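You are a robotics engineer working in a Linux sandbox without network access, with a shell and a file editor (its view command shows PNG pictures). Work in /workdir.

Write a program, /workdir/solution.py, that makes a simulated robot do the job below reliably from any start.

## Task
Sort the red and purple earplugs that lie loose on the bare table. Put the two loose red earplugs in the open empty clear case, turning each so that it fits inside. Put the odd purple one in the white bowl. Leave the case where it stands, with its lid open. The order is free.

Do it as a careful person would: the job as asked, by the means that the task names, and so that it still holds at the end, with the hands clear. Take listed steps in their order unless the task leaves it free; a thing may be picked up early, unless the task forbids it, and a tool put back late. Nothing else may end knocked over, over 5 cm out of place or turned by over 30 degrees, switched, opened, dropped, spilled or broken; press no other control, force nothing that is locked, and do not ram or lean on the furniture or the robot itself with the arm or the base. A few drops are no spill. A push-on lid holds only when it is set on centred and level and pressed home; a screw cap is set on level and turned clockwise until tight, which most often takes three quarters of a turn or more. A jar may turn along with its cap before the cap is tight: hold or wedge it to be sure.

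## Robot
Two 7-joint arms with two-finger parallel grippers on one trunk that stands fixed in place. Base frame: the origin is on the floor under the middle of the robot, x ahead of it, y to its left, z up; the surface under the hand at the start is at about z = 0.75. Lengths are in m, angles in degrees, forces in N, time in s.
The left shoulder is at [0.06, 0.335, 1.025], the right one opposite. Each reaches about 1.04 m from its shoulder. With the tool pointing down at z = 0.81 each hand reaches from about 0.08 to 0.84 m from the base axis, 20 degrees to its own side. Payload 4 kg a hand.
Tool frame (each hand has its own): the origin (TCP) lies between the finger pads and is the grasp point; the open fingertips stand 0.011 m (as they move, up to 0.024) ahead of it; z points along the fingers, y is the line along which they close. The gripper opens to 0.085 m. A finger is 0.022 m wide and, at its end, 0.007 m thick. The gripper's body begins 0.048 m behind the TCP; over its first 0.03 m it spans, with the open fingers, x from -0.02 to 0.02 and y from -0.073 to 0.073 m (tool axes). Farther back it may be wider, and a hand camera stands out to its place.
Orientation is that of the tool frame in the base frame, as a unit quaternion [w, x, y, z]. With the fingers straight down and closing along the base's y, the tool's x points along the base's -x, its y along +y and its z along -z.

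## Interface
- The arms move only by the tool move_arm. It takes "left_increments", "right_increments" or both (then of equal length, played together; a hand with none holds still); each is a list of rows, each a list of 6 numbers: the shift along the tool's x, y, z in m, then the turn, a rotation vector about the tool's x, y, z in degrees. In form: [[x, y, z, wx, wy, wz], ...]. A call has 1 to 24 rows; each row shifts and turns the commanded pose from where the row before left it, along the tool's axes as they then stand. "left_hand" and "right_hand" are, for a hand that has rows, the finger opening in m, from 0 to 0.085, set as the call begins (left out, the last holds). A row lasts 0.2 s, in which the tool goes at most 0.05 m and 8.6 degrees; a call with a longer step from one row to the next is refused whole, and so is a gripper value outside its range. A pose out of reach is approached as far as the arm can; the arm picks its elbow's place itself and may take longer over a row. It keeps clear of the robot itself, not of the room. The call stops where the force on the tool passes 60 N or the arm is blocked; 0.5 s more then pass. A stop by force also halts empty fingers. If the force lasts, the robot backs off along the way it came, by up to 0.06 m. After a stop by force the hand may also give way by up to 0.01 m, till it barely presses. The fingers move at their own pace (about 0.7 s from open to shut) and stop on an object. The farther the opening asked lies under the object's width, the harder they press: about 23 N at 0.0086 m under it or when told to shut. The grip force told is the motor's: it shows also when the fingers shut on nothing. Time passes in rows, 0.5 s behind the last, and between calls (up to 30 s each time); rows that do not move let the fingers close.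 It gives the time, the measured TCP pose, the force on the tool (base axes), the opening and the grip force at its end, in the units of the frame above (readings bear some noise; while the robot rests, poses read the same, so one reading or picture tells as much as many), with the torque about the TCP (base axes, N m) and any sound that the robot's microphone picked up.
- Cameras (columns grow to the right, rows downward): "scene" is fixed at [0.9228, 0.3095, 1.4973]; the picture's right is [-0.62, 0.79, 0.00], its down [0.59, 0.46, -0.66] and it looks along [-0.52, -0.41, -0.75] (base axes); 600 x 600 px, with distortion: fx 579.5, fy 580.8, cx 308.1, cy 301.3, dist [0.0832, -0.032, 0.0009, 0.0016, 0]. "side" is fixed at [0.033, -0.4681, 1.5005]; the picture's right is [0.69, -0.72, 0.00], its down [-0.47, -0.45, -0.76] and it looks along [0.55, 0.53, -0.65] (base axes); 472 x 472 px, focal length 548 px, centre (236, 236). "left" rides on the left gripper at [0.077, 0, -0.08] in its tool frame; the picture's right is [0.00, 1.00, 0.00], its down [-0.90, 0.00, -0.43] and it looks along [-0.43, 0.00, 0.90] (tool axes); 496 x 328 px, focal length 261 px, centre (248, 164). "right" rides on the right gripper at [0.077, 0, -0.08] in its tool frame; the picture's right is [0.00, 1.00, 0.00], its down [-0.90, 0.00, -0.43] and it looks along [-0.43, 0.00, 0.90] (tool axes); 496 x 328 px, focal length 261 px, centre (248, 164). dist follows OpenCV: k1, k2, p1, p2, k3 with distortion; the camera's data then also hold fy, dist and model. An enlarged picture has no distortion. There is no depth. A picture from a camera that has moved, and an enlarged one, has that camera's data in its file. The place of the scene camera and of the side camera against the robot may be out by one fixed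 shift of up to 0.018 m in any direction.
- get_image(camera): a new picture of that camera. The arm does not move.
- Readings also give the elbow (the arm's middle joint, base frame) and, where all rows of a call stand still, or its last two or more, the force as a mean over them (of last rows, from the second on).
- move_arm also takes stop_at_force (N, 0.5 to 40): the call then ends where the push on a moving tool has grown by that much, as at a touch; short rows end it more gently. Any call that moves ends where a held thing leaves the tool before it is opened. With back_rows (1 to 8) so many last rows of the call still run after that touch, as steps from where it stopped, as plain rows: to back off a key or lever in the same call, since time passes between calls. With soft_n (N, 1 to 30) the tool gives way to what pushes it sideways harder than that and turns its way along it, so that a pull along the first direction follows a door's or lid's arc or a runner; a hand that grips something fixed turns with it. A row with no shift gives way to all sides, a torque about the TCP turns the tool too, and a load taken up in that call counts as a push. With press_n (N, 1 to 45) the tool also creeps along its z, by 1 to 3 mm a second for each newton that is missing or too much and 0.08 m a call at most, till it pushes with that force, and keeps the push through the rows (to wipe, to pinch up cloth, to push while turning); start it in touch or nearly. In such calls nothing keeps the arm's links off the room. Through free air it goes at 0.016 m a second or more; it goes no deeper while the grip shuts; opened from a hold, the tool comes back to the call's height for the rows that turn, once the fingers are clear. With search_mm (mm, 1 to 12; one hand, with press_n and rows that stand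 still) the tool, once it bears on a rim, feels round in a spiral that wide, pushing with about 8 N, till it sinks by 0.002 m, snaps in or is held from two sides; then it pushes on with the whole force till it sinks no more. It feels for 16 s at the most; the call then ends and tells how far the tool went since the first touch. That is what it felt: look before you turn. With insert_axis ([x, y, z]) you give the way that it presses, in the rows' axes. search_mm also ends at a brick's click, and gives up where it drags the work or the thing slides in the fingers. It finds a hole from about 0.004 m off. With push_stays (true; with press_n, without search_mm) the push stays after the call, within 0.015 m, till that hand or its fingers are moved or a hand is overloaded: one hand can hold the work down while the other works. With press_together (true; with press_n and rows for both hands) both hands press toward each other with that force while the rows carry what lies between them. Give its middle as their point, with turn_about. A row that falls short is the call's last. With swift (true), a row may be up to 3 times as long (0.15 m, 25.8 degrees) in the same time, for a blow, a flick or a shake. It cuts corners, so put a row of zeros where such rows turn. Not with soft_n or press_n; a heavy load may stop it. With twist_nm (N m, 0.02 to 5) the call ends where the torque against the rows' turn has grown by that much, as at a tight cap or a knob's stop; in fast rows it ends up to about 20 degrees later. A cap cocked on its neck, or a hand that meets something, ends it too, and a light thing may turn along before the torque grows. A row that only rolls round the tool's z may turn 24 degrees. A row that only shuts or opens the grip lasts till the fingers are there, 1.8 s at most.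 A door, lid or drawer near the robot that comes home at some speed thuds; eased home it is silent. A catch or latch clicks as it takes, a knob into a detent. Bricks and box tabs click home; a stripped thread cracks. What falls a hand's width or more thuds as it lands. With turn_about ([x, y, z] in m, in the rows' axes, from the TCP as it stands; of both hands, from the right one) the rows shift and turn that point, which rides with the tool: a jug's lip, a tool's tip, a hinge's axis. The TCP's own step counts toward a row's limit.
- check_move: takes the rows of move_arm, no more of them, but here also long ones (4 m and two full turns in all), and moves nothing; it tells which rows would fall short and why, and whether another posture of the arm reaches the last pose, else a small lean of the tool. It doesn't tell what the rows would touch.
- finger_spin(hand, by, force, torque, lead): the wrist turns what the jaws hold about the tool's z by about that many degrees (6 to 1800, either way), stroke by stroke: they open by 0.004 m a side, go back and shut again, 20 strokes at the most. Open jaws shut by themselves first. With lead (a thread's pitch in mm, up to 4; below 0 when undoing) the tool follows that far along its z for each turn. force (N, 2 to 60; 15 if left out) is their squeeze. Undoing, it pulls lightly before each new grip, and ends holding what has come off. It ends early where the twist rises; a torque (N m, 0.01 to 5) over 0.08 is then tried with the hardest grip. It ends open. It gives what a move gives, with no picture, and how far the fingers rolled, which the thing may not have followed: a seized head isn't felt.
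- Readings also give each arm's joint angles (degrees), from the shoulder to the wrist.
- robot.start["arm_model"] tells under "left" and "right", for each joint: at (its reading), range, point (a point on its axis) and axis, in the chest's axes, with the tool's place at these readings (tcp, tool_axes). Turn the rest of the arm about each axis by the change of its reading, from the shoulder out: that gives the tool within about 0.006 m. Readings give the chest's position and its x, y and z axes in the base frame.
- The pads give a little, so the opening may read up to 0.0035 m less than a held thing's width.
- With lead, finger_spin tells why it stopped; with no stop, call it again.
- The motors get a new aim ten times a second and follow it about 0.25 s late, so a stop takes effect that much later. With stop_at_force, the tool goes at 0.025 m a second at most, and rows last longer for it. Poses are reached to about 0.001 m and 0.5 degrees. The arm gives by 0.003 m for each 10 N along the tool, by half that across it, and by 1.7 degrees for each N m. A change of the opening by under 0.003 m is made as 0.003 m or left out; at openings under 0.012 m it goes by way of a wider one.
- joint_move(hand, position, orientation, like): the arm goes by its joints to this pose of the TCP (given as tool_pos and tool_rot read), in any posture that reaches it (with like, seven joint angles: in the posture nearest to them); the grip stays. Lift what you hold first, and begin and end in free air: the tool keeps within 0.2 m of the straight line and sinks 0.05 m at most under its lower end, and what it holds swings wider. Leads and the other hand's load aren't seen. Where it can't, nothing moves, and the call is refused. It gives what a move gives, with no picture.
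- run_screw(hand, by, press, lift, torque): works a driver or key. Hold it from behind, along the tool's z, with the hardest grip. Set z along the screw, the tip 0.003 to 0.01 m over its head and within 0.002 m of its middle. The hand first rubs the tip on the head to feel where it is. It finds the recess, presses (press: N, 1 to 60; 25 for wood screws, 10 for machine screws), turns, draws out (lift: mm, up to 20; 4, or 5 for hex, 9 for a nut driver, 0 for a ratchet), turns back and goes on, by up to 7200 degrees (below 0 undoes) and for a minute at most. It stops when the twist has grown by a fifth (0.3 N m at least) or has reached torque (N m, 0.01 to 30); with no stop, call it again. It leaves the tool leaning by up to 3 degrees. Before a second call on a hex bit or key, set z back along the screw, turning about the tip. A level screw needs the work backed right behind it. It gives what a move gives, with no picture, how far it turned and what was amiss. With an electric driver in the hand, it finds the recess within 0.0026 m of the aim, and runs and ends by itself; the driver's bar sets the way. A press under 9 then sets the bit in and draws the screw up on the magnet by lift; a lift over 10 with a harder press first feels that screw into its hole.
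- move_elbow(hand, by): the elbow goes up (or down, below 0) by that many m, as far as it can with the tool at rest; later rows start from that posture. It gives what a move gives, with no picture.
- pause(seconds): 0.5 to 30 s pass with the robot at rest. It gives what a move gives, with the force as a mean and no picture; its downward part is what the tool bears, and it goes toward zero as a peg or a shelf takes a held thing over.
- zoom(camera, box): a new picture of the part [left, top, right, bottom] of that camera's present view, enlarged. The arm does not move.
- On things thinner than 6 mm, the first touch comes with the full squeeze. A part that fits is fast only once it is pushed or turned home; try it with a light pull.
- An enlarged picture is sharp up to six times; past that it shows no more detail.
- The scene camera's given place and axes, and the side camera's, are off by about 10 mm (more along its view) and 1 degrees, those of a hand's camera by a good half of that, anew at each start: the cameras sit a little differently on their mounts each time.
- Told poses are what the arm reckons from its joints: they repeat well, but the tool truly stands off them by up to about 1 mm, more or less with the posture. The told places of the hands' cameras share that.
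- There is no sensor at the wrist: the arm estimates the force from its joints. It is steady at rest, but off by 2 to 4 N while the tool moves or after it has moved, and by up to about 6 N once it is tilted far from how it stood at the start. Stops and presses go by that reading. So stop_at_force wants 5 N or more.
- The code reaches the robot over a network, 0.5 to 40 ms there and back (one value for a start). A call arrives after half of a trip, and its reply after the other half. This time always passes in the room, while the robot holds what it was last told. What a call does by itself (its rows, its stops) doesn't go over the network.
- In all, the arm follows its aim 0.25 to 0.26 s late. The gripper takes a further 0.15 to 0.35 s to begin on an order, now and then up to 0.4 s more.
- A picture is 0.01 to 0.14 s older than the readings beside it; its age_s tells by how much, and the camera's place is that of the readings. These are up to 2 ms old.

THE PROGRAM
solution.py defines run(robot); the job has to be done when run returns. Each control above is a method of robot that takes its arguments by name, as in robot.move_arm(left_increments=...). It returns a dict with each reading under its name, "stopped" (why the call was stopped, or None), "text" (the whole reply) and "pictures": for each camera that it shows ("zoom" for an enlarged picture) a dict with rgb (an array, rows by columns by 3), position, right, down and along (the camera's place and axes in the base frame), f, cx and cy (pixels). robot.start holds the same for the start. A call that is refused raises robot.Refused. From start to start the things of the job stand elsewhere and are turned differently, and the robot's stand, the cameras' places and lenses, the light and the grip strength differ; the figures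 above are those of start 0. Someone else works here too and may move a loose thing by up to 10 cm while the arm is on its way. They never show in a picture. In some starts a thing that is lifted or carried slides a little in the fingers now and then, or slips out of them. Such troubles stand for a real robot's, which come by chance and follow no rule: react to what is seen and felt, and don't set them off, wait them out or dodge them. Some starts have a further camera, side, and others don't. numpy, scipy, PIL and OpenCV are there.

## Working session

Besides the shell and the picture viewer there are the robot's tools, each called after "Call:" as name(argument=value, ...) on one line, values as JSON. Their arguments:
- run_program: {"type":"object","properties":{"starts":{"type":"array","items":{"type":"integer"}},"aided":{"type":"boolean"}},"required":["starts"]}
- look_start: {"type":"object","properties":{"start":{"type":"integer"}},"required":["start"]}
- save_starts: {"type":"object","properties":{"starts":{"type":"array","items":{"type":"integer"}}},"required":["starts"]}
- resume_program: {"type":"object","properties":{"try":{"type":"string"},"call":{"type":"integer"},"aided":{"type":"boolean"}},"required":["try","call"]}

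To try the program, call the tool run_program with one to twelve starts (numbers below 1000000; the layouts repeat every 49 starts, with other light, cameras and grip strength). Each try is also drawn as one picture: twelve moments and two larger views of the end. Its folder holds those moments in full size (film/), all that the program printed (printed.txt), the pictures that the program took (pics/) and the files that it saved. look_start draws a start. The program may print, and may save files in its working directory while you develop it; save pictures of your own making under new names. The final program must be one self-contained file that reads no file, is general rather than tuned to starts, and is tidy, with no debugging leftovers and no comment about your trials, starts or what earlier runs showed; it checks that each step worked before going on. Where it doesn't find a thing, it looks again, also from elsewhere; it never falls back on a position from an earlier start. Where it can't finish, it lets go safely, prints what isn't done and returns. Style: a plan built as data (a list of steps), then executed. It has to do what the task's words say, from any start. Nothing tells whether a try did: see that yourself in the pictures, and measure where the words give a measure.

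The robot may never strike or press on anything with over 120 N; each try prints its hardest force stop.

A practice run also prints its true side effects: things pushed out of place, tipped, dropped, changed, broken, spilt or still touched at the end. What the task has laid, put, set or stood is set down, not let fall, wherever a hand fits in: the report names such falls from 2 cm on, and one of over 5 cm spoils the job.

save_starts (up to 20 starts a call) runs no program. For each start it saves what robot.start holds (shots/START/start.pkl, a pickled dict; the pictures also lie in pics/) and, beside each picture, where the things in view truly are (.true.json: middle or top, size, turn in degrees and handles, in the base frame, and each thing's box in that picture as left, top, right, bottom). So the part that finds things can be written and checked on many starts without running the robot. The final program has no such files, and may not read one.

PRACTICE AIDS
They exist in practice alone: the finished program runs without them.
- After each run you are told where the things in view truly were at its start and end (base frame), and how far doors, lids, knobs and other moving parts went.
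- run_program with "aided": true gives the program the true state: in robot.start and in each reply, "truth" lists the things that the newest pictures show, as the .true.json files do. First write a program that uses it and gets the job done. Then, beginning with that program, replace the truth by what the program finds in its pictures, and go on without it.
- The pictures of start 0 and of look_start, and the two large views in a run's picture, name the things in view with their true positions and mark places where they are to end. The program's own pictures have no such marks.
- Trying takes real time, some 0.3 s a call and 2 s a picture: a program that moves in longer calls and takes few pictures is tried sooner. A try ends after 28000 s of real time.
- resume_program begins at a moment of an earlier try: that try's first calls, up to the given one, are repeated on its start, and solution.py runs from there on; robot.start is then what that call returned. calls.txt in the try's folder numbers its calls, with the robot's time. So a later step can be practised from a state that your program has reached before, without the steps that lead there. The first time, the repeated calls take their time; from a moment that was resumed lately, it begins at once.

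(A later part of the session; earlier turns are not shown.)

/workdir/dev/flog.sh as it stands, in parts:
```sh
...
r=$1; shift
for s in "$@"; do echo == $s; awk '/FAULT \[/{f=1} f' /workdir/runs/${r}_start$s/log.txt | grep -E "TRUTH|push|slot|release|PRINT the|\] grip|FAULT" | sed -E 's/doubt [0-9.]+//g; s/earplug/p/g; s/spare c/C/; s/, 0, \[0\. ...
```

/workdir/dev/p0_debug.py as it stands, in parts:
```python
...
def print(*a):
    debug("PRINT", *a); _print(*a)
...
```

Call:
run_program(starts=[29940,36655,43372,50087,56805,63519,70238,76954,83674,90391,97110,103824])

```text
start 29940: the program ran to its end; ended at 259 s after 133 calls; force stops 0; side effects: none; picture: runs/030_start29940/film.png
truly, at the start (base frame, m): earplug middle [0.484, -0.015, 0.755], turned -128.0 degrees; spare case middle [0.799, 0.084, 0.755], turned 11.0 degrees; earplug middle [0.69, 0.376, 0.755], turned -70.0 degrees; earplug middle [0.686, 0.163, 0.755], turned 28.0 degrees; bowl middle [0.5, -0.172, 0.773], turned -48.0 degrees; case lid middle [0.695, -0.1, 0.784], turned to -0.0 degrees (shut 0.0, open 170.0); earplug middle [0.689, -0.102, 0.775], turned -79.0 degrees; jar lid middle [0.63, -0.4, 0.859], turned 180.0 degrees; case lid middle [0.697, -0.137, 0.766], turned to -0.0 degrees (shut 0.0, open 170.0); earplug case middle [0.696, -0.1, 0.773], turned -172.0 degrees; case lid middle [0.694, -0.063, 0.784], turned to -0.0 degrees (shut 0.0, open 170.0); earplug middle [0.702, -0.099, 0.775], turned 101.0 degrees; earplug middle [0.691, -0.139, 0.758], turned -80.0 degrees; earplug middle [0.694, -0.07, 0.775], turned 3.0 degrees; case lid middle [0.695, -0.096, 0.766], turned to -0.0 degrees (shut 0.0, open 170.0); earplug middle [0.693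, -0.056, 0.775], turned -177.0 degrees
truly, at the end (base frame, m): earplug middle [0.806, 0.082, 0.757], turned 102.0 degrees; spare case middle [0.799, 0.084, 0.755], turned 11.0 degrees; earplug middle [0.793, 0.085, 0.757], turned -78.0 degrees; earplug middle [0.498, -0.17, 0.762], turned -49.0 degrees; bowl middle [0.5, -0.172, 0.773], turned -48.0 degrees; jar lid middle [0.63, -0.4, 0.859], turned 180.0 degrees; knobbed jar middle [0.63, -0.4, 0.8], turned 180.0 degrees; spare zip bag middle [0.577, 0.603, 0.751]; sorting tray middle [0.58, 0.33, 0.761], turned -88.0 degrees; kitchen scale tare button middle [0.729, 0.545, 0.769], slid to -0.0 (shut 0.0, open 0.002)
truly, parts that move: case lid turns from 0 (shut) to 170 (open) degrees: -0 at the start, -0 to -0 on the way, -0 at the end; case lid turns from 0 (shut) to 170 (open) degrees: -0 at the start, -0 to -0 on the way, -0 at the end; case lid turns from 0 (shut) to 170 (open) degrees: -0 at the start, -0 to -0 on the way, -0 at the end; case lid turns from 0 (shut) to 170 (open) degrees: -0 at the start, -0 to -0 on the way, -0 at the end; kitchen scale tare button slides from 0 (shut) to 2 (open) mm: -0 at the start, -0 to -0 on the way, -0 at the end; case lid turns from 0 (shut) to 170 (open) degrees: 145.3 at the start, 145.3 to 145.4 on the way, 145.4 at the end; case lid turns from 0 (shut) to 170 (open) degrees: -0 at the start, -0 to -0 on the way, -0 at the end; case lid turns from 0 (shut) to 170 (open) degrees: -0 at the start, -0 to -0 on the way, -0 at the end
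done: the purple earplug in the white bowl
done: the first red earplug in the case
done: the second red earplug in the case
done: the purple earplug still in the white bowl

start 36655: the program ran to its end; ended at 254 s after 116 calls; force stops 0; side effects: none; picture: runs/030_start36655/film.png
truly, at the start (base frame, m): earplug middle [0.515, -0.113, 0.755], turned -82.0 degrees; spare case middle [0.563, -0.133, 0.755], turned -69.0 degrees; earplug middle [0.837, 0.22, 0.755], turned 16.0 degrees; earplug middle [0.68, 0.354, 0.755], turned 138.0 degrees; bowl middle [0.492, -0.244, 0.773], turned -7.0 degrees; case lid middle [0.596, -0.121, 0.767], turned to 145.3 degrees (shut 0.0, open 170.0); jar lid middle [0.63, -0.4, 0.859], turned 180.0 degrees; case lid middle [0.695, -0.1, 0.784], turned to -0.0 degrees (shut 0.0, open 170.0); earplug middle [0.689, -0.102, 0.775], turned -79.0 degrees; knobbed jar middle [0.63, -0.4, 0.8], turned 180.0 degrees; case lid middle [0.697, -0.137, 0.766], turned to -0.0 degrees (shut 0.0, open 170.0); earplug middle [0.691, -0.139, 0.758], turned -80.0 degrees; earplug case middle [0.696, -0.1, 0.773], turned -172.0 degrees; earplug middle [0.702, -0.099, 0.775], turned 101.0 degrees; earplug case middle [0.697, -0.138, 0.756], turned -173.0 degrees; case lid middle [0.694, -0.063, 0.784], turned to -0.0 degrees (shut 0.0, open 170.0)
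truly, at the end (base frame, m): earplug middle [0.558, -0.13, 0.757], turned 20.0 degrees; spare case middle [0.563, -0.133, 0.755], turned -69.0 degrees; earplug middle [0.563, -0.141, 0.757], turned 19.0 degrees; earplug middle [0.494, -0.245, 0.762], turned 127.0 degrees; bowl middle [0.492, -0.244, 0.773], turned -7.0 degrees; jar lid middle [0.63, -0.4, 0.859], turned 180.0 degrees; knobbed jar middle [0.63, -0.4, 0.8], turned 180.0 degrees; spare zip bag middle [0.577, 0.603, 0.751]; sorting tray middle [0.58, 0.33, 0.761], turned -88.0 degrees; kitchen scale tare button middle [0.729, 0.545, 0.769], slid to -0.0 (shut 0.0, open 0.002)
truly, parts that move: case lid turns from 0 (shut) to 170 (open) degrees: 145.3 at the start, 145.3 to 145.3 on the way, 145.3 at the end; case lid turns from 0 (shut) to 170 (open) degrees: -0 at the start, -0 to -0 on the way, -0 at the end; case lid turns from 0 (shut) to 170 (open) degrees: -0 at the start, -0 to -0 on the way, -0 at the end; case lid turns from 0 (shut) to 170 (open) degrees: -0 at the start, -0 to -0 on the way, -0 at the end; kitchen scale tare button slides from 0 (shut) to 2 (open) mm: -0 at the start, -0 to -0 on the way, -0 at the end; case lid turns from 0 (shut) to 170 (open) degrees: -0 at the start, -0 to -0 on the way, -0 at the end; case lid turns from 0 (shut) to 170 (open) degrees: -0 at the start, -0 to -0 on the way, -0 at the end; case lid turns from 0 (shut) to 170 (open) degrees: -0 at the start, -0 to -0 on the way, -0 at the end
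done: the purple earplug in the white bowl
done: the first red earplug in the case
done: the second red earplug in the case
done: the purple earplug still in the white bowl

start 43372: the program ran to its end; ended at 256 s after 128 calls; force stops 0; side effects: none; picture: runs/030_start43372/film.png
truly, at the start (base frame, m): earplug middle [0.804, -0.044, 0.755], turned 78.0 degrees; spare case middle [0.676, -0.046, 0.755], turned -110.0 degrees; earplug middle [0.845, 0.165, 0.755], turned -143.0 degrees; earplug middle [0.538, 0.353, 0.755], turned 170.0 degrees; bowl middle [0.562, -0.083, 0.773], turned 115.0 degrees; sorting tray middle [0.63, 0.28, 0.761], turned -88.0 degrees; spare zip bag middle [0.627, 0.553, 0.751]; case lid middle [0.745, -0.15, 0.784], turned to -0.0 degrees (shut 0.0, open 170.0); earplug middle [0.739, -0.152, 0.775], turned -79.0 degrees; jar lid middle [0.68, -0.45, 0.859], turned 180.0 degrees; case lid middle [0.709, -0.058, 0.767], turned to 145.3 degrees (shut 0.0, open 170.0); case lid middle [0.744, -0.113, 0.784], turned to -0.0 degrees (shut 0.0, open 170.0); earplug middle [0.744, -0.119, 0.775], turned 3.0 degrees
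truly, at the end (base frame, m): earplug middle [0.677, -0.039, 0.757], turned -21.0 degrees; spare case middle [0.676, -0.046, 0.755], turned -110.0 degrees; earplug middle [0.673, -0.052, 0.757], turned 159.0 degrees; earplug middle [0.564, -0.084, 0.762], turned 141.0 degrees; bowl middle [0.562, -0.083, 0.773], turned 115.0 degrees; jar lid middle [0.68, -0.45, 0.859], turned 180.0 degrees; spare zip bag middle [0.627, 0.553, 0.751]; knobbed jar middle [0.68, -0.45, 0.8], turned 180.0 degrees; sorting tray middle [0.63, 0.28, 0.761], turned -88.0 degrees
truly, parts that move: case lid turns from 0 (shut) to 170 (open) degrees: -0 at the start, -0 to -0 on the way, -0 at the end; case lid turns from 0 (shut) to 170 (open) degrees: 145.3 at the start, 145.3 to 145.3 on the way, 145.3 at the end; case lid turns from 0 (shut) to 170 (open) degrees: -0 at the start, -0 to -0 on the way, -0 at the end; kitchen scale tare button slides from 0 (shut) to 2 (open) mm: -0 at the start, -0 to -0 on the way, -0 at the end; case lid turns from 0 (shut) to 170 (open) degrees: -0 at the start, -0 to -0 on the way, -0 at the end; case lid turns from 0 (shut) to 170 (open) degrees: 145.3 at the start, 145.3 to 145.3 on the way, 145.3 at the end; case lid turns from 0 (shut) to 170 (open) degrees: -0 at the start, -0 to -0 on the way, -0 at the end; case lid turns from 0 (shut) to 170 (open) degrees: -0 at the start, -0 to -0 on the way, -0 at the end
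done: the purple earplug in the white bowl
done: the first red earplug in the case
done: the second red earplug in the case
done: the purple earplug still in the white bowl

start 50087: the program ran to its end; ended at 290 s after 145 calls; force stops 0; side effects: none; picture: runs/030_start50087/film.png
truly, at the start (base frame, m): earplug middle [0.623, -0.153, 0.755], turned -174.0 degrees; spare case middle [0.609, 0.116, 0.755], turned 10.0 degrees; earplug middle [0.523, 0.192, 0.755], turned 65.0 degrees; earplug middle [0.831, 0.2, 0.755], turned -47.0 degrees; bowl middle [0.522, -0.082, 0.773], turned 108.0 degrees; case lid middle [0.603, 0.151, 0.767], turned to 145.3 degrees (shut 0.0, open 170.0); sorting tray middle [0.63, 0.33, 0.761], turned -88.0 degrees; case lid middle [0.745, -0.1, 0.784], turned to -0.0 degrees (shut 0.0, open 170.0); earplug middle [0.739, -0.102, 0.775], turned -79.0 degrees; case lid middle [0.744, -0.063, 0.784], turned to -0.0 degrees (shut 0.0, open 170.0); earplug case middle [0.746, -0.1, 0.773], turned -172.0 degrees; earplug middle [0.744, -0.07, 0.775], turned 3.0 degrees; earplug middle [0.752, -0.099, 0.775], turned 101.0 degrees; case lid middle [0.747, -0.137, 0.766], turned to -0.0 degrees (shut 0.0, open 170.0); earplug middle [0.743, -0.056, 0.775], turned -177.0 degrees; case lid middle [0.745, -0.096, 0.766], turned to -0.0 degrees (shut 0.0, open 170.0)
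truly, at the end (base frame, m): earplug middle [0.603, 0.112, 0.757], turned 103.0 degrees; spare case middle [0.609, 0.116, 0.755], turned 10.0 degrees; earplug middle [0.616, 0.119, 0.757], turned -79.0 degrees; earplug middle [0.522, -0.082, 0.762], turned -41.0 degrees; bowl middle [0.522, -0.082, 0.773], turned 108.0 degrees; jar lid middle [0.68, -0.4, 0.859], turned 180.0 degrees; knobbed jar middle [0.68, -0.4, 0.8], turned 180.0 degrees; sorting tray middle [0.63, 0.33, 0.761], turned -88.0 degrees
truly, parts that move: case lid turns from 0 (shut) to 170 (open) degrees: 145.3 at the start, 145.3 to 145.4 on the way, 145.4 at the end; case lid turns from 0 (shut) to 170 (open) degrees: -0 at the start, -0 to -0 on the way, -0 at the end; case lid turns from 0 (shut) to 170 (open) degrees: -0 at the start, -0 to -0 on the way, -0 at the end; case lid turns from 0 (shut) to 170 (open) degrees: -0 at the start, -0 to -0 on the way, -0 at the end; case lid turns from 0 (shut) to 170 (open) degrees: -0 at the start, -0 to -0 on the way, -0 at the end; case lid turns from 0 (shut) to 170 (open) degrees: -0 at the start, -0 to -0 on the way, -0 at the end; case lid turns from 0 (shut) to 170 (open) degrees: 145.3 at the start, 145.3 to 145.4 on the way, 145.4 at the end; case lid turns from 0 (shut) to 170 (open) degrees: -0 at the start, -0 to -0 on the way, -0 at the end
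done: the purple earplug in the white bowl
done: the first red earplug in the case
done: the second red earplug in the case
done: the purple earplug still in the white bowl

start 56805: the program ran to its end; ended at 256 s after 130 calls; force stops 0; side effects: none; picture: runs/030_start56805/film.png
truly, at the start (base frame, m): earplug middle [0.679, -0.057, 0.755], turned -169.0 degrees; spare case middle [0.594, 0.015, 0.755], turned -159.0 degrees; earplug middle [0.678, 0.251, 0.755], turned -51.0 degrees; earplug middle [0.528, 0.124, 0.755], turned -27.0 degrees; bowl middle [0.549, -0.09, 0.773], turned -82.0 degrees; sorting tray middle [0.58, 0.28, 0.761], turned -88.0 degrees; earplug middle [0.755, 0.291, 0.76]; case lid middle [0.607, -0.018, 0.767], turned to 145.3 degrees (shut 0.0, open 170.0); earplug middle [0.764, 0.245, 0.76]; earplug middle [0.766, 0.336, 0.76]; case lid middle [0.694, -0.113, 0.784], turned to -0.0 degrees (shut 0.0, open 170.0); sorting tray middle [0.78, 0.28, 0.761], turned -93.0 degrees; case lid middle [0.695, -0.15, 0.784], turned to -0.0 degrees (shut 0.0, open 170.0); earplug middle [0.689, -0.152, 0.775], turned -79.0 degrees; earplug middle [0.694, -0.12, 0.775], turned 3.0 degrees; earplug middle [0.693, -0.106, 0.775], turned -177.0 degrees
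truly, at the end (base frame, m): earplug middle [0.589, 0.009, 0.757], turned 110.0 degrees; spare case middle [0.594, 0.015, 0.755], turned -159.0 degrees; earplug middle [0.599, 0.02, 0.757], turned -68.0 degrees; earplug middle [0.542, -0.084, 0.762], turned -37.0 degrees; bowl middle [0.549, -0.09, 0.773], turned -82.0 degrees; spare zip bag middle [0.577, 0.553, 0.751]; knobbed jar middle [0.63, -0.45, 0.8], turned 180.0 degrees; sorting tray middle [0.58, 0.28, 0.761], turned -88.0 degrees
truly, parts that move: case lid turns from 0 (shut) to 170 (open) degrees: 145.3 at the start, 145.3 to 145.4 on the way, 145.4 at the end; case lid turns from 0 (shut) to 170 (open) degrees: -0 at the start, -0 to -0 on the way, -0 at the end; case lid turns from 0 (shut) to 170 (open) degrees: -0 at the start, -0 to -0 on the way, -0 at the end; case lid turns from 0 (shut) to 170 (open) degrees: -0 at the start, -0 to -0 on the way, -0 at the end; case lid turns from 0 (shut) to 170 (open) degrees: 145.3 at the start, 145.3 to 145.4 on the way, 145.4 at the end; case lid turns from 0 (shut) to 170 (open) degrees: -0 at the start, -0 to -0 on the way, -0 at the end; case lid turns from 0 (shut) to 170 (open) degrees: -0 at the start, -0 to -0 on the way, -0 at the end; case lid turns from 0 (shut) to 170 (open) degrees: -0 at the start, -0 to -0 on the way, -0 at the end
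the purple earplug in the white bowl: the left hand was stopped: stopped in row 12 (left hand): the held thing left the tool; the commanded pose is now the measured one
done: the purple earplug in the white bowl
done: the first red earplug in the case
done: the second red earplug in the case
done: the purple earplug still in the white bowl

start 63519: the program ran to its end; ended at 245 s after 133 calls; force stops 0; side effects: none; picture: runs/030_start63519/film.png
truly, at the start (base frame, m): earplug middle [0.489, -0.006, 0.755], turned -98.0 degrees; spare case middle [0.72, 0.023, 0.755], turned -135.0 degrees; earplug middle [0.726, 0.176, 0.755], turned 0.0 degrees; earplug middle [0.479, 0.237, 0.755], turned -86.0 degrees; bowl middle [0.528, 0.108, 0.773], turned -124.0 degrees; sorting tray middle [0.58, 0.33, 0.761], turned -88.0 degrees; case lid middle [0.694, -0.063, 0.784], turned to -0.0 degrees (shut 0.0, open 170.0); earplug middle [0.689, -0.102, 0.775], turned -79.0 degrees; case lid middle [0.695, -0.1, 0.784], turned to -0.0 degrees (shut 0.0, open 170.0); earplug middle [0.694, -0.07, 0.775], turned 3.0 degrees; earplug middle [0.693, -0.056, 0.775], turned -177.0 degrees; earplug case middle [0.694, -0.063, 0.773], turned -90.0 degrees; earplug middle [0.686, -0.061, 0.758], turned -81.0 degrees; case lid middle [0.694, -0.059, 0.766], turned to -0.0 degrees (shut 0.0, open 170.0); earplug case middle [0.695, -0.1, 0.773], turned -172.0 degrees; earplug middle [0.702, -0.099, 0.775], turned 101.0 degrees
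truly, at the end (base frame, m): earplug middle [0.717, 0.015, 0.757], turned 134.0 degrees; spare case middle [0.72, 0.023, 0.755], turned -135.0 degrees; earplug middle [0.724, 0.028, 0.757], turned -48.0 degrees; earplug middle [0.529, 0.111, 0.762], turned -24.0 degrees; bowl middle [0.528, 0.108, 0.773], turned -124.0 degrees; jar lid middle [0.63, -0.4, 0.859], turned 180.0 degrees; knobbed jar middle [0.63, -0.4, 0.8], turned 180.0 degrees; spare zip bag middle [0.577, 0.603, 0.751]; sorting tray middle [0.58, 0.33, 0.761], turned -88.0 degrees; kitchen scale tare button middle [0.729, 0.545, 0.769], slid to -0.0 (shut 0.0, open 0.002)
truly, parts that move: case lid turns from 0 (shut) to 170 (open) degrees: -0 at the start, -0 to -0 on the way, -0 at the end; case lid turns from 0 (shut) to 170 (open) degrees: -0 at the start, -0 to -0 on the way, -0 at the end; case lid turns from 0 (shut) to 170 (open) degrees: -0 at the start, -0 to -0 on the way, -0 at the end; kitchen scale tare button slides from 0 (shut) to 2 (open) mm: -0 at the start, -0 to -0 on the way, -0 at the end; case lid turns from 0 (shut) to 170 (open) degrees: -0 at the start, -0 to 145.3 on the way, 145.3 at the end; case lid turns from 0 (shut) to 170 (open) degrees: 145.3 at the start, 145.3 to 145.4 on the way, 145.4 at the end; case lid turns from 0 (shut) to 170 (open) degrees: -0 at the start, -0 to -0 on the way, -0 at the end; case lid turns from 0 (shut) to 170 (open) degrees: -0 at the start, -0 to -0 on the way, -0 at the end
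the purple earplug in the white bowl: the left hand was stopped: stopped in row 4 (left hand): the held thing left the tool; the commanded pose is now the measured one
done: the purple earplug in the white bowl
done: the first red earplug in the case
done: the second red earplug in the case
done: the purple earplug still in the white bowl

start 70238: the program ran to its end; ended at 483 s after 227 calls; force stops 0; side effects: none; picture: runs/030_start70238/film.png
truly, at the start (base frame, m): earplug middle [0.875, 0.006, 0.755], turned -109.0 degrees; spare case middle [0.689, -0.043, 0.755], turned 41.0 degrees; earplug middle [0.667, 0.351, 0.755], turned -75.0 degrees; earplug middle [0.676, 0.262, 0.755], turned -21.0 degrees; bowl middle [0.509, -0.264, 0.773], turned 116.0 degrees; sorting tray middle [0.58, 0.28, 0.761], turned -88.0 degrees; case lid middle [0.694, -0.113, 0.784], turned to -0.0 degrees (shut 0.0, open 170.0); earplug middle [0.755, 0.291, 0.76]; case lid middle [0.696, -0.15, 0.784], turned to -0.0 degrees (shut 0.0, open 170.0); earplug middle [0.689, -0.152, 0.775], turned -79.0 degrees; earplug middle [0.694, -0.119, 0.775], turned 3.0 degrees; earplug middle [0.693, -0.106, 0.775], turned -177.0 degrees; earplug middle [0.764, 0.246, 0.76]; earplug case middle [0.694, -0.113, 0.773], turned -90.0 degrees; earplug case middle [0.696, -0.15, 0.773], turned -172.0 degrees; case lid middle [0.666, -0.016, 0.767], turned to 145.3 degrees (shut 0.0, open 170.0)
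truly, at the end (base frame, m): earplug middle [0.684, -0.048, 0.757], turned 131.0 degrees; spare case middle [0.689, -0.043, 0.755], turned 41.0 degrees; earplug middle [0.691, -0.038, 0.757], turned -47.0 degrees; earplug middle [0.508, -0.263, 0.762], turned -54.0 degrees; bowl middle [0.509, -0.264, 0.773], turned 116.0 degrees; jar lid middle [0.63, -0.45, 0.859], turned 180.0 degrees; spare zip bag middle [0.577, 0.553, 0.751]; knobbed jar middle [0.63, -0.45, 0.8], turned 180.0 degrees; sorting tray middle [0.58, 0.28, 0.761], turned -88.0 degrees
truly, parts that move: case lid turns from 0 (shut) to 170 (open) degrees: -0 at the start, -0 to -0 on the way, -0 at the end; case lid turns from 0 (shut) to 170 (open) degrees: -0 at the start, -0 to -0 on the way, -0 at the end; case lid turns from 0 (shut) to 170 (open) degrees: 145.3 at the start, 145.3 to 145.4 on the way, 145.4 at the end; case lid turns from 0 (shut) to 170 (open) degrees: 145.3 at the start, 145.3 to 145.3 on the way, 145.3 at the end; kitchen scale tare button slides from 0 (shut) to 2 (open) mm: -0 at the start, -0 to -0 on the way, -0 at the end; case lid turns from 0 (shut) to 170 (open) degrees: -0 at the start, -0 to -0 on the way, -0 at the end; case lid turns from 0 (shut) to 170 (open) degrees: -0 at the start, -0 to -0 on the way, -0 at the end; case lid turns from 0 (shut) to 170 (open) degrees: -0 at the start, -0 to -0 on the way, -0 at the end
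the first red earplug in the case: the fingers closed beside the red earplug
the first red earplug in the case: the fingers closed beside the red earplug
done: the purple earplug in the white bowl
done: the first red earplug in the case
done: the second red earplug in the case
done: the purple earplug still in the white bowl

start 76954: the program ran to its end; ended at 318 s after 154 calls; force stops 0; side effects: none; picture: runs/030_start76954/film.png
truly, at the start (base frame, m): earplug middle [0.58, -0.14, 0.755], turned -67.0 degrees; spare case middle [0.671, 0.075, 0.755], turned -94.0 degrees; earplug middle [0.878, 0.12, 0.755], turned 75.0 degrees; earplug middle [0.596, 0.167, 0.755], turned -33.0 degrees; bowl middle [0.488, -0.265, 0.773], turned 13.0 degrees; sorting tray middle [0.58, 0.28, 0.761], turned -88.0 degrees; jar lid middle [0.63, -0.45, 0.859], turned 180.0 degrees; knobbed jar middle [0.63, -0.45, 0.8], turned 180.0 degrees; case lid middle [0.695, -0.15, 0.784], turned to -0.0 degrees (shut 0.0, open 170.0); earplug middle [0.689, -0.152, 0.775], turned -79.0 degrees; case lid middle [0.697, -0.187, 0.766], turned to -0.0 degrees (shut 0.0, open 170.0); earplug middle [0.691, -0.189, 0.758], turned -80.0 degrees; earplug case middle [0.695, -0.15, 0.773], turned -172.0 degrees; earplug middle [0.702, -0.149, 0.775], turned 101.0 degrees; case lid middle [0.694, -0.113, 0.784], turned to -0.0 degrees (shut 0.0, open 170.0); case lid middle [0.695, -0.146, 0.766], turned to -0.0 degrees (shut 0.0, open 170.0)
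truly, at the end (base frame, m): earplug middle [0.667, 0.067, 0.757], turned -4.0 degrees; spare case middle [0.67, 0.075, 0.755], turned -93.0 degrees; earplug middle [0.672, 0.081, 0.757], turned 177.0 degrees; earplug middle [0.488, -0.263, 0.762], turned -53.0 degrees; bowl middle [0.488, -0.265, 0.773], turned 13.0 degrees; jar lid middle [0.63, -0.45, 0.859], turned 180.0 degrees; knobbed jar middle [0.63, -0.45, 0.8], turned 180.0 degrees; sorting tray middle [0.58, 0.28, 0.761], turned -88.0 degrees
truly, parts that move: case lid turns from 0 (shut) to 170 (open) degrees: -0 at the start, -0 to -0 on the way, -0 at the end; case lid turns from 0 (shut) to 170 (open) degrees: -0 at the start, -0 to -0 on the way, -0 at the end; case lid turns from 0 (shut) to 170 (open) degrees: -0 at the start, -0 to -0 on the way, -0 at the end; case lid turns from 0 (shut) to 170 (open) degrees: -0 at the start, -0 to -0 on the way, -0 at the end; kitchen scale tare button slides from 0 (shut) to 2 (open) mm: -0 at the start, -0 to -0 on the way, -0 at the end; case lid turns from 0 (shut) to 170 (open) degrees: 145.3 at the start, 145.3 to 145.3 on the way, 145.3 at the end; case lid turns from 0 (shut) to 170 (open) degrees: 145.3 at the start, 145.3 to 145.4 on the way, 145.4 at the end; case lid turns from 0 (shut) to 170 (open) degrees: -0 at the start, -0 to -0 on the way, -0 at the end
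the second red earplug in the case: the left hand was stopped: stopped in row 13 (left hand): the held thing left the tool; the commanded pose is now the measured one
done: the purple earplug in the white bowl
done: the first red earplug in the case
done: the second red earplug in the case
done: the purple earplug still in the white bowl

start 83674: the program ran to its end; ended at 222 s after 112 calls; force stops 0; side effects: none; picture: runs/030_start83674/film.png
truly, at the start (base frame, m): earplug middle [0.582, 0.0, 0.755], turned -47.0 degrees; spare case middle [0.545, -0.113, 0.755], turned 114.0 degrees; earplug middle [0.647, 0.151, 0.755], turned 139.0 degrees; earplug middle [0.819, 0.131, 0.755], turned 49.0 degrees; bowl middle [0.608, -0.258, 0.773], turned -150.0 degrees; sorting tray middle [0.63, 0.28, 0.761], turned -88.0 degrees; case lid middle [0.512, -0.127, 0.767], turned to 145.3 degrees (shut 0.0, open 170.0); earplug middle [0.814, 0.246, 0.76]; earplug middle [0.805, 0.291, 0.76]; sorting tray middle [0.83, 0.28, 0.761], turned -93.0 degrees; earplug middle [0.816, 0.336, 0.76]; earplug middle [0.856, 0.231, 0.76]; earplug middle [0.743, -0.106, 0.775], turned -177.0 degrees; case lid middle [0.744, -0.113, 0.784], turned to -0.0 degrees (shut 0.0, open 170.0); earplug middle [0.849, 0.275, 0.76]; earplug case middle [0.744, -0.113, 0.773], turned -90.0 degrees
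truly, at the end (base frame, m): earplug middle [0.541, -0.106, 0.757], turned 25.0 degrees; spare case middle [0.545, -0.113, 0.755], turned 114.0 degrees; earplug middle [0.548, -0.115, 0.757], turned -155.0 degrees; earplug middle [0.608, -0.258, 0.762], turned -46.0 degrees; bowl middle [0.608, -0.258, 0.773], turned -149.0 degrees; jar lid middle [0.68, -0.45, 0.859], turned 180.0 degrees; spare zip bag middle [0.627, 0.553, 0.751]; knobbed jar middle [0.68, -0.45, 0.8], turned 180.0 degrees; sorting tray middle [0.63, 0.28, 0.761], turned -88.0 degrees; case lid middle [0.512, -0.127, 0.767], turned to 145.4 degrees (shut 0.0, open 170.0)
truly, parts that move: case lid turns from 0 (shut) to 170 (open) degrees: 145.3 at the start, 145.3 to 145.4 on the way, 145.4 at the end; case lid turns from 0 (shut) to 170 (open) degrees: -0 at the start, -0 to -0 on the way, -0 at the end; case lid turns from 0 (shut) to 170 (open) degrees: -0 at the start, -0 to -0 on the way, -0 at the end; case lid turns from 0 (shut) to 170 (open) degrees: 145.3 at the start, -0 to 145.4 on the way, 145.4 at the end; kitchen scale tare button slides from 0 (shut) to 2 (open) mm: -0 at the start, -0 to -0 on the way, -0 at the end; case lid turns from 0 (shut) to 170 (open) degrees: -0 at the start, -0 to -0 on the way, -0 at the end; case lid turns from 0 (shut) to 170 (open) degrees: -0 at the start, -0 to -0 on the way, -0 at the end; case lid turns from 0 (shut) to 170 (open) degrees: -0 at the start, -0 to -0 on the way, -0 at the end
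done: the purple earplug in the white bowl
done: the first red earplug in the case
done: the second red earplug in the case
done: the purple earplug still in the white bowl

start 90391: the program ran to its end; ended at 217 s after 112 calls; force stops 0; side effects: none; picture: runs/030_start90391/film.png
truly, at the start (base frame, m): earplug middle [0.489, -0.019, 0.755], turned -121.0 degrees; spare case middle [0.516, 0.036, 0.755], turned 179.0 degrees; earplug middle [0.478, 0.083, 0.755], turned -131.0 degrees; earplug middle [0.688, 0.142, 0.755], turned 169.0 degrees; bowl middle [0.538, -0.236, 0.773], turned 107.0 degrees; sorting tray middle [0.58, 0.23, 0.761], turned -88.0 degrees; case lid middle [0.516, 0.0, 0.767], turned to 145.3 degrees (shut 0.0, open 170.0); earplug middle [0.755, 0.241, 0.76]; spare zip bag middle [0.577, 0.503, 0.751]; case lid middle [0.695, -0.2, 0.784], turned to -0.0 degrees (shut 0.0, open 170.0); case lid middle [0.694, -0.163, 0.784], turned to -0.0 degrees (shut 0.0, open 170.0); earplug middle [0.689, -0.202, 0.775], turned -79.0 degrees; earplug middle [0.766, 0.286, 0.76]; earplug middle [0.764, 0.195, 0.76]; earplug middle [0.694, -0.17, 0.775], turned 3.0 degrees; earplug middle [0.693, -0.156, 0.775], turned -177.0 degrees
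truly, at the end (base frame, m): earplug middle [0.523, 0.038, 0.757], turned -93.0 degrees; spare case middle [0.517, 0.037, 0.755], turned 178.0 degrees; earplug middle [0.509, 0.04, 0.757], turned -93.0 degrees; earplug middle [0.539, -0.236, 0.762], turned 130.0 degrees; bowl middle [0.538, -0.236, 0.773], turned 107.0 degrees; jar lid middle [0.63, -0.5, 0.859], turned 180.0 degrees; spare zip bag middle [0.577, 0.503, 0.751]; knobbed jar middle [0.63, -0.5, 0.8], turned 180.0 degrees; sorting tray middle [0.58, 0.23, 0.761], turned -88.0 degrees; kitchen scale tare button middle [0.729, 0.445, 0.769], slid to -0.0 (shut 0.0, open 0.002)
truly, parts that move: case lid turns from 0 (shut) to 170 (open) degrees: 145.3 at the start, 145.3 to 145.3 on the way, 145.3 at the end; case lid turns from 0 (shut) to 170 (open) degrees: -0 at the start, -0 to -0 on the way, -0 at the end; case lid turns from 0 (shut) to 170 (open) degrees: -0 at the start, -0 to -0 on the way, -0 at the end; kitchen scale tare button slides from 0 (shut) to 2 (open) mm: -0 at the start, -0 to -0 on the way, -0 at the end; case lid turns from 0 (shut) to 170 (open) degrees: 145.3 at the start, 145.3 to 145.4 on the way, 145.4 at the end; case lid turns from 0 (shut) to 170 (open) degrees: -0 at the start, -0 to -0 on the way, -0 at the end; case lid turns from 0 (shut) to 170 (open) degrees: -0 at the start, -0 to -0 on the way, -0 at the end; case lid turns from 0 (shut) to 170 (open) degrees: -0 at the start, -0 to -0 on the way, -0 at the end
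done: the purple earplug in the white bowl
done: the first red earplug in the case
done: the second red earplug in the case
done: the purple earplug still in the white bowl

start 97110: the program ran to its end; ended at 307 s after 147 calls; force stops 0; side effects: none; picture: runs/030_start97110/film.png
truly, at the start (base frame, m): earplug middle [0.73, 0.017, 0.755], turned 4.0 degrees; spare case middle [0.472, 0.012, 0.755], turned 30.0 degrees; earplug middle [0.673, 0.141, 0.755], turned 80.0 degrees; earplug middle [0.592, 0.122, 0.755], turned 173.0 degrees; bowl middle [0.519, -0.351, 0.773], turned -110.0 degrees; case lid middle [0.454, 0.043, 0.767], turned to 145.3 degrees (shut 0.0, open 170.0); sorting tray middle [0.58, 0.23, 0.761], turned -88.0 degrees; case lid middle [0.694, -0.163, 0.784], turned to -0.0 degrees (shut 0.0, open 170.0); case lid middle [0.695, -0.2, 0.784], turned to -0.0 degrees (shut 0.0, open 170.0); earplug middle [0.689, -0.202, 0.775], turned -79.0 degrees; earplug middle [0.694, -0.17, 0.775], turned 3.0 degrees; earplug middle [0.693, -0.156, 0.775], turned -177.0 degrees; earplug case middle [0.694, -0.163, 0.773], turned -90.0 degrees; earplug case middle [0.695, -0.2, 0.773], turned -172.0 degrees; case lid middle [0.694, -0.159, 0.766], turned to -0.0 degrees (shut 0.0, open 170.0); earplug middle [0.702, -0.199, 0.775], turned 101.0 degrees
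truly, at the end (base frame, m): earplug middle [0.47, 0.013, 0.757], turned -59.0 degrees; spare case middle [0.472, 0.012, 0.755], turned 30.0 degrees; earplug middle [0.48, 0.018, 0.757], turned -59.0 degrees; earplug middle [0.52, -0.351, 0.762], turned 177.0 degrees; bowl middle [0.519, -0.351, 0.773], turned -110.0 degrees; jar lid middle [0.63, -0.5, 0.859], turned 180.0 degrees; spare zip bag middle [0.577, 0.503, 0.751]; knobbed jar middle [0.63, -0.5, 0.8], turned 180.0 degrees; sorting tray middle [0.58, 0.23, 0.761], turned -88.0 degrees
truly, parts that move: case lid turns from 0 (shut) to 170 (open) degrees: 145.3 at the start, 145.3 to 145.4 on the way, 145.4 at the end; case lid turns from 0 (shut) to 170 (open) degrees: -0 at the start, -0 to -0 on the way, -0 at the end; case lid turns from 0 (shut) to 170 (open) degrees: -0 at the start, -0 to -0 on the way, -0 at the end; case lid turns from 0 (shut) to 170 (open) degrees: -0 at the start, -0 to -0 on the way, -0 at the end; kitchen scale tare button slides from 0 (shut) to 2 (open) mm: -0 at the start, -0 to -0 on the way, -0 at the end; case lid turns from 0 (shut) to 170 (open) degrees: 145.3 at the start, 145.3 to 145.4 on the way, 145.4 at the end; case lid turns from 0 (shut) to 170 (open) degrees: -0 at the start, -0 to -0 on the way, -0 at the end; case lid turns from 0 (shut) to 170 (open) degrees: -0 at the start, -0 to -0 on the way, -0 at the end
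done: the purple earplug in the white bowl
done: the first red earplug in the case
done: the second red earplug in the case
done: the purple earplug still in the white bowl

start 103824: the program ran to its end; ended at 276 s after 135 calls; force stops 0; side effects: none; picture: runs/030_start103824/film.png
truly, at the start (base frame, m): earplug middle [0.844, -0.098, 0.755], turned -133.0 degrees; spare case middle [0.756, -0.023, 0.755], turned 124.0 degrees; earplug middle [0.854, 0.153, 0.755], turned 11.0 degrees; earplug middle [0.706, 0.152, 0.755], turned -84.0 degrees; bowl middle [0.484, -0.179, 0.773], turned -108.0 degrees; sorting tray middle [0.58, 0.28, 0.761], turned -88.0 degrees; case lid middle [0.694, -0.113, 0.784], turned to -0.0 degrees (shut 0.0, open 170.0); case lid middle [0.695, -0.15, 0.784], turned to -0.0 degrees (shut 0.0, open 170.0); earplug middle [0.689, -0.152, 0.775], turned -79.0 degrees; earplug middle [0.694, -0.12, 0.775], turned 3.0 degrees; earplug middle [0.693, -0.106, 0.775], turned -177.0 degrees; earplug case middle [0.694, -0.113, 0.773], turned -90.0 degrees; earplug case middle [0.695, -0.15, 0.773], turned -172.0 degrees; earplug middle [0.702, -0.149, 0.775], turned 101.0 degrees; case lid middle [0.695, -0.146, 0.766], turned to -0.0 degrees (shut 0.0, open 170.0); case lid middle [0.694, -0.109, 0.766], turned to -0.0 degrees (shut 0.0, open 170.0)
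truly, at the end (base frame, m): earplug middle [0.754, -0.017, 0.757], turned -146.0 degrees; spare case middle [0.756, -0.023, 0.755], turned 124.0 degrees; earplug middle [0.761, -0.031, 0.757], turned 33.0 degrees; earplug middle [0.484, -0.179, 0.762], turned -51.0 degrees; bowl middle [0.484, -0.179, 0.773], turned -108.0 degrees; jar lid middle [0.63, -0.45, 0.859], turned 180.0 degrees; spare zip bag middle [0.577, 0.553, 0.751]; knobbed jar middle [0.63, -0.45, 0.8], turned 180.0 degrees; sorting tray middle [0.58, 0.28, 0.761], turned -88.0 degrees; kitchen scale tare button middle [0.729, 0.495, 0.769], slid to -0.0 (shut 0.0, open 0.002)
truly, parts that move: case lid turns from 0 (shut) to 170 (open) degrees: -0 at the start, -0 to -0 on the way, -0 at the end; case lid turns from 0 (shut) to 170 (open) degrees: -0 at the start, -0 to -0 on the way, -0 at the end; case lid turns from 0 (shut) to 170 (open) degrees: -0 at the start, -0 to -0 on the way, -0 at the end; case lid turns from 0 (shut) to 170 (open) degrees: -0 at the start, -0 to -0 on the way, -0 at the end; kitchen scale tare button slides from 0 (shut) to 2 (open) mm: -0 at the start, -0 to -0 on the way, -0 at the end; case lid turns from 0 (shut) to 170 (open) degrees: 145.3 at the start, 145.3 to 145.3 on the way, 145.3 at the end; case lid turns from 0 (shut) to 170 (open) degrees: 145.3 at the start, 145.3 to 145.3 on the way, 145.3 at the end; case lid turns from 0 (shut) to 170 (open) degrees: -0 at the start, -0 to -0 on the way, -0 at the end
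done: the purple earplug in the white bowl
done: the first red earplug in the case
done: the second red earplug in the case
done: the purple earplug still in the white bowl
```

```bash
cd /workdir; for s in 56805 70238; do ls runs/030_start$s/pics | grep png | sed 's/.png//' | tr '\n' ' '; echo; done; python3 - <<'EOF'
from PIL import Image, ImageDraw
import glob, os
def sheet(s, lo, hi, out, cols=6, size=(206,136)):
    fs=[f for f in sorted(glob.glob(f'runs/030_start{s}/pics/*.png')) if lo<=int(os.path.basename(f)[:3])<=hi]
    W=Image.new('RGB',(cols*size[0],((len(fs)+cols-1)//cols)*size[1]))
    for k,f in enumerate(fs):
        im=Image.open(f).convert('RGB').resize(size); ImageDraw.Draw(im).text((3,3),f"{s} "+os.path.basename(f)[:-4],fill='white')
        W.paste(im,((k%cols)*size[0],(k//cols)*size[1]))
    return W
a=sheet(56805,40,80,None); b=sheet(70238,66,175,None)
W=Image.new('RGB',(a.size[0],a.size[1]+b.size[1])); W.paste(a,(0,0)); W.paste(b,(0,a.size[1])); W.save('dev/m.png'); print(W.size)
EOF
```

```text
000_left 000_right 000_scene 000_side 007_scene 008_side 011_left 013_zoom 015_zoom 018_zoom 020_zoom 023_zoom 025_zoom 028_zoom 030_left 034_left 036_zoom 039_zoom 042_zoom 055_left 058_left 063_zoom 066_zoom 068_zoom 071_zoom 073_zoom 076_zoom 078_zoom 080_right 083_zoom 085_zoom 089_right 091_zoom 094_zoom 097_zoom 104_zoom 113_zoom 115_zoom 120_left 124_left 126_zoom 128_zoom 132_zoom 139_zoom 149_zoom 151_zoom 156_left 
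000_left 000_right 000_scene 000_side 007_scene 008_side 011_left 013_zoom 015_zoom 018_zoom 020_zoom 022_zoom 025_zoom 027_zoom 030_left 034_left 037_zoom 039_zoom 043_zoom 052_left 060_left 062_left 068_zoom 070_zoom 072_zoom 075_zoom 077_zoom 080_zoom 082_zoom 084_right 087_zoom 089_zoom 093_right 095_zoom 098_zoom 101_zoom 107_zoom 110_zoom 112_right 118_left 121_zoom 123_zoom 127_zoom 135_zoom 137_zoom 140_right 146_left 148_zoom 150_zoom 153_zoom 166_left 169_left 171_zoom 173_zoom 177_zoom 185_zoom 195_zoom 197_zoom 212_zoom 215_zoom 219_left 223_left 225_zoom 227_zoom 231_zoom 238_zoom 248_zoom 250_zoom 257_zoom 260_zoom 264_left 
(1236, 1088)
```

View /workdir/dev/m.png

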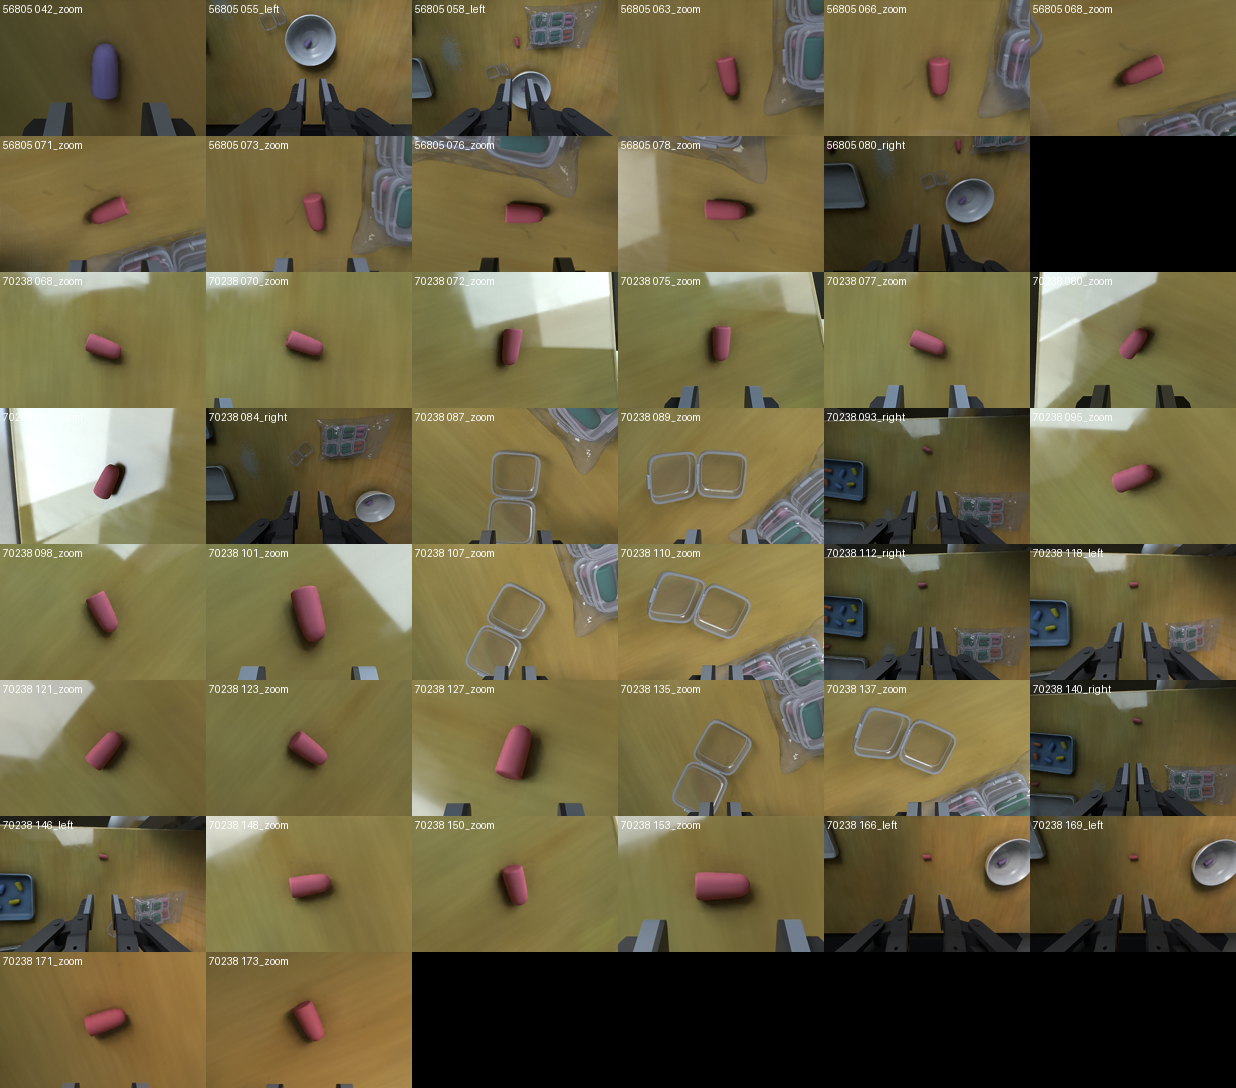

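```bash
cd /workdir && for d in runs/*_start*; do s=${d##*start}; if [ $((s % 49)) = 21 ]; then echo "== $d $(cat $d/printed.txt 2>/dev/null | grep -c 'closed beside')"; [ -f $d/log.txt ] && grep -E -A4 "\] grip Grip\(Pose\(\[8[5-9]" $d/log.txt | grep -E "grip|shut" | sed -E 's/doubt [0-9.]+//g; s/ t[0-9]+ c[0-9]+//' | cut -c1-220; fi; done; echo; grep -l "closed beside" runs/0[12-3]*/printed.txt | tr '\n' ' '
```

```text
== runs/007_start21 0
== runs/008_start21 0
== runs/011_start21 0
[78] grip Grip(Pose([877.3   8.6 758.6] yaw 56 lean [22. 32.]) open 0.026 held Plug(r [-5.1  0.  -0.1] yaw -180 pitch -39 ) sq True cost 12.1) plug Plug(r [875.1   5.3 755.5] yaw -110 pitch 0 )
[83] at grip [-0.226  0.655  0.013] None
[84] shut 0.0088 8.8
== runs/013_start21 0
[79] grip Grip(Pose([877.3   8.8 758.6] yaw 56 lean [22. 32.]) open 0.025 held Plug(r [-5.1 -0.  -0.1] yaw -180 pitch -39 ) sq True cost 12.1) plug Plug(r [875.    5.5 755.5] yaw -110 pitch 0 )
[84] at grip [-0.302 -0.125  0.791] None
[85] shut 0.007 0.0084 8.7
== runs/018_start735021 0
[109] grip Grip(Pose([876.8   8.7 758.6] yaw 57 lean [21. 33.]) open 0.025 held Plug(r [-5.1  0.  -0.1] yaw -180 pitch -39 ) sq True cost 13.4) plug Plug(r [874.6   5.4 755.5] yaw -109 pitch 0 )
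[114] at grip [0.316 0.28  0.695] None
[115] shut 0.007 0.008 12.5
== runs/023_start7077 1
[79] grip Grip(Pose([877.4   8.6 758.6] yaw 56 lean [22. 33.]) open 0.025 held Plug(r [-5.1  0.  -0.1] yaw -180 pitch -39 ) sq True cost 11.2) plug Plug(r [875.2   5.3 755.5] yaw -110 pitch 0 )
[84] at grip [-0.59  -0.007  0.709] None
[85] shut 0.007 0.0056 0.6
[98] grip Grip(Pose([885.1  11.9 757.7] yaw 29 lean [29. 16.]) open 0.025 held Plug(r [-4.5  0.  -0.3] yaw -180 pitch -33 ) sq True cost 9.9) plug Plug(r [881.6  10.  755.5] yaw -137 pitch 0 )
[103] at grip [ 0.638  0.377 -0.594] None
[104] shut 0.007 0.0087 5
== runs/027_start21 0
[78] grip Grip(Pose([877.    8.6 758.6] yaw 56 lean [22. 32.]) open 0.025 held Plug(r [-5.1  0.  -0.1] yaw -180 pitch -39 ) sq True cost 10.8) plug Plug(r [874.8   5.3 755.5] yaw -110 pitch 0 )
[83] at grip [ 0.25   0.089 -0.213] None
[84] shut 0.007 0.0084 9.7
== runs/030_start70238 2

runs/015_start17/printed.txt runs/022_start5378/printed.txt runs/023_start7077/printed.txt runs/030_start70238/printed.txt 
```

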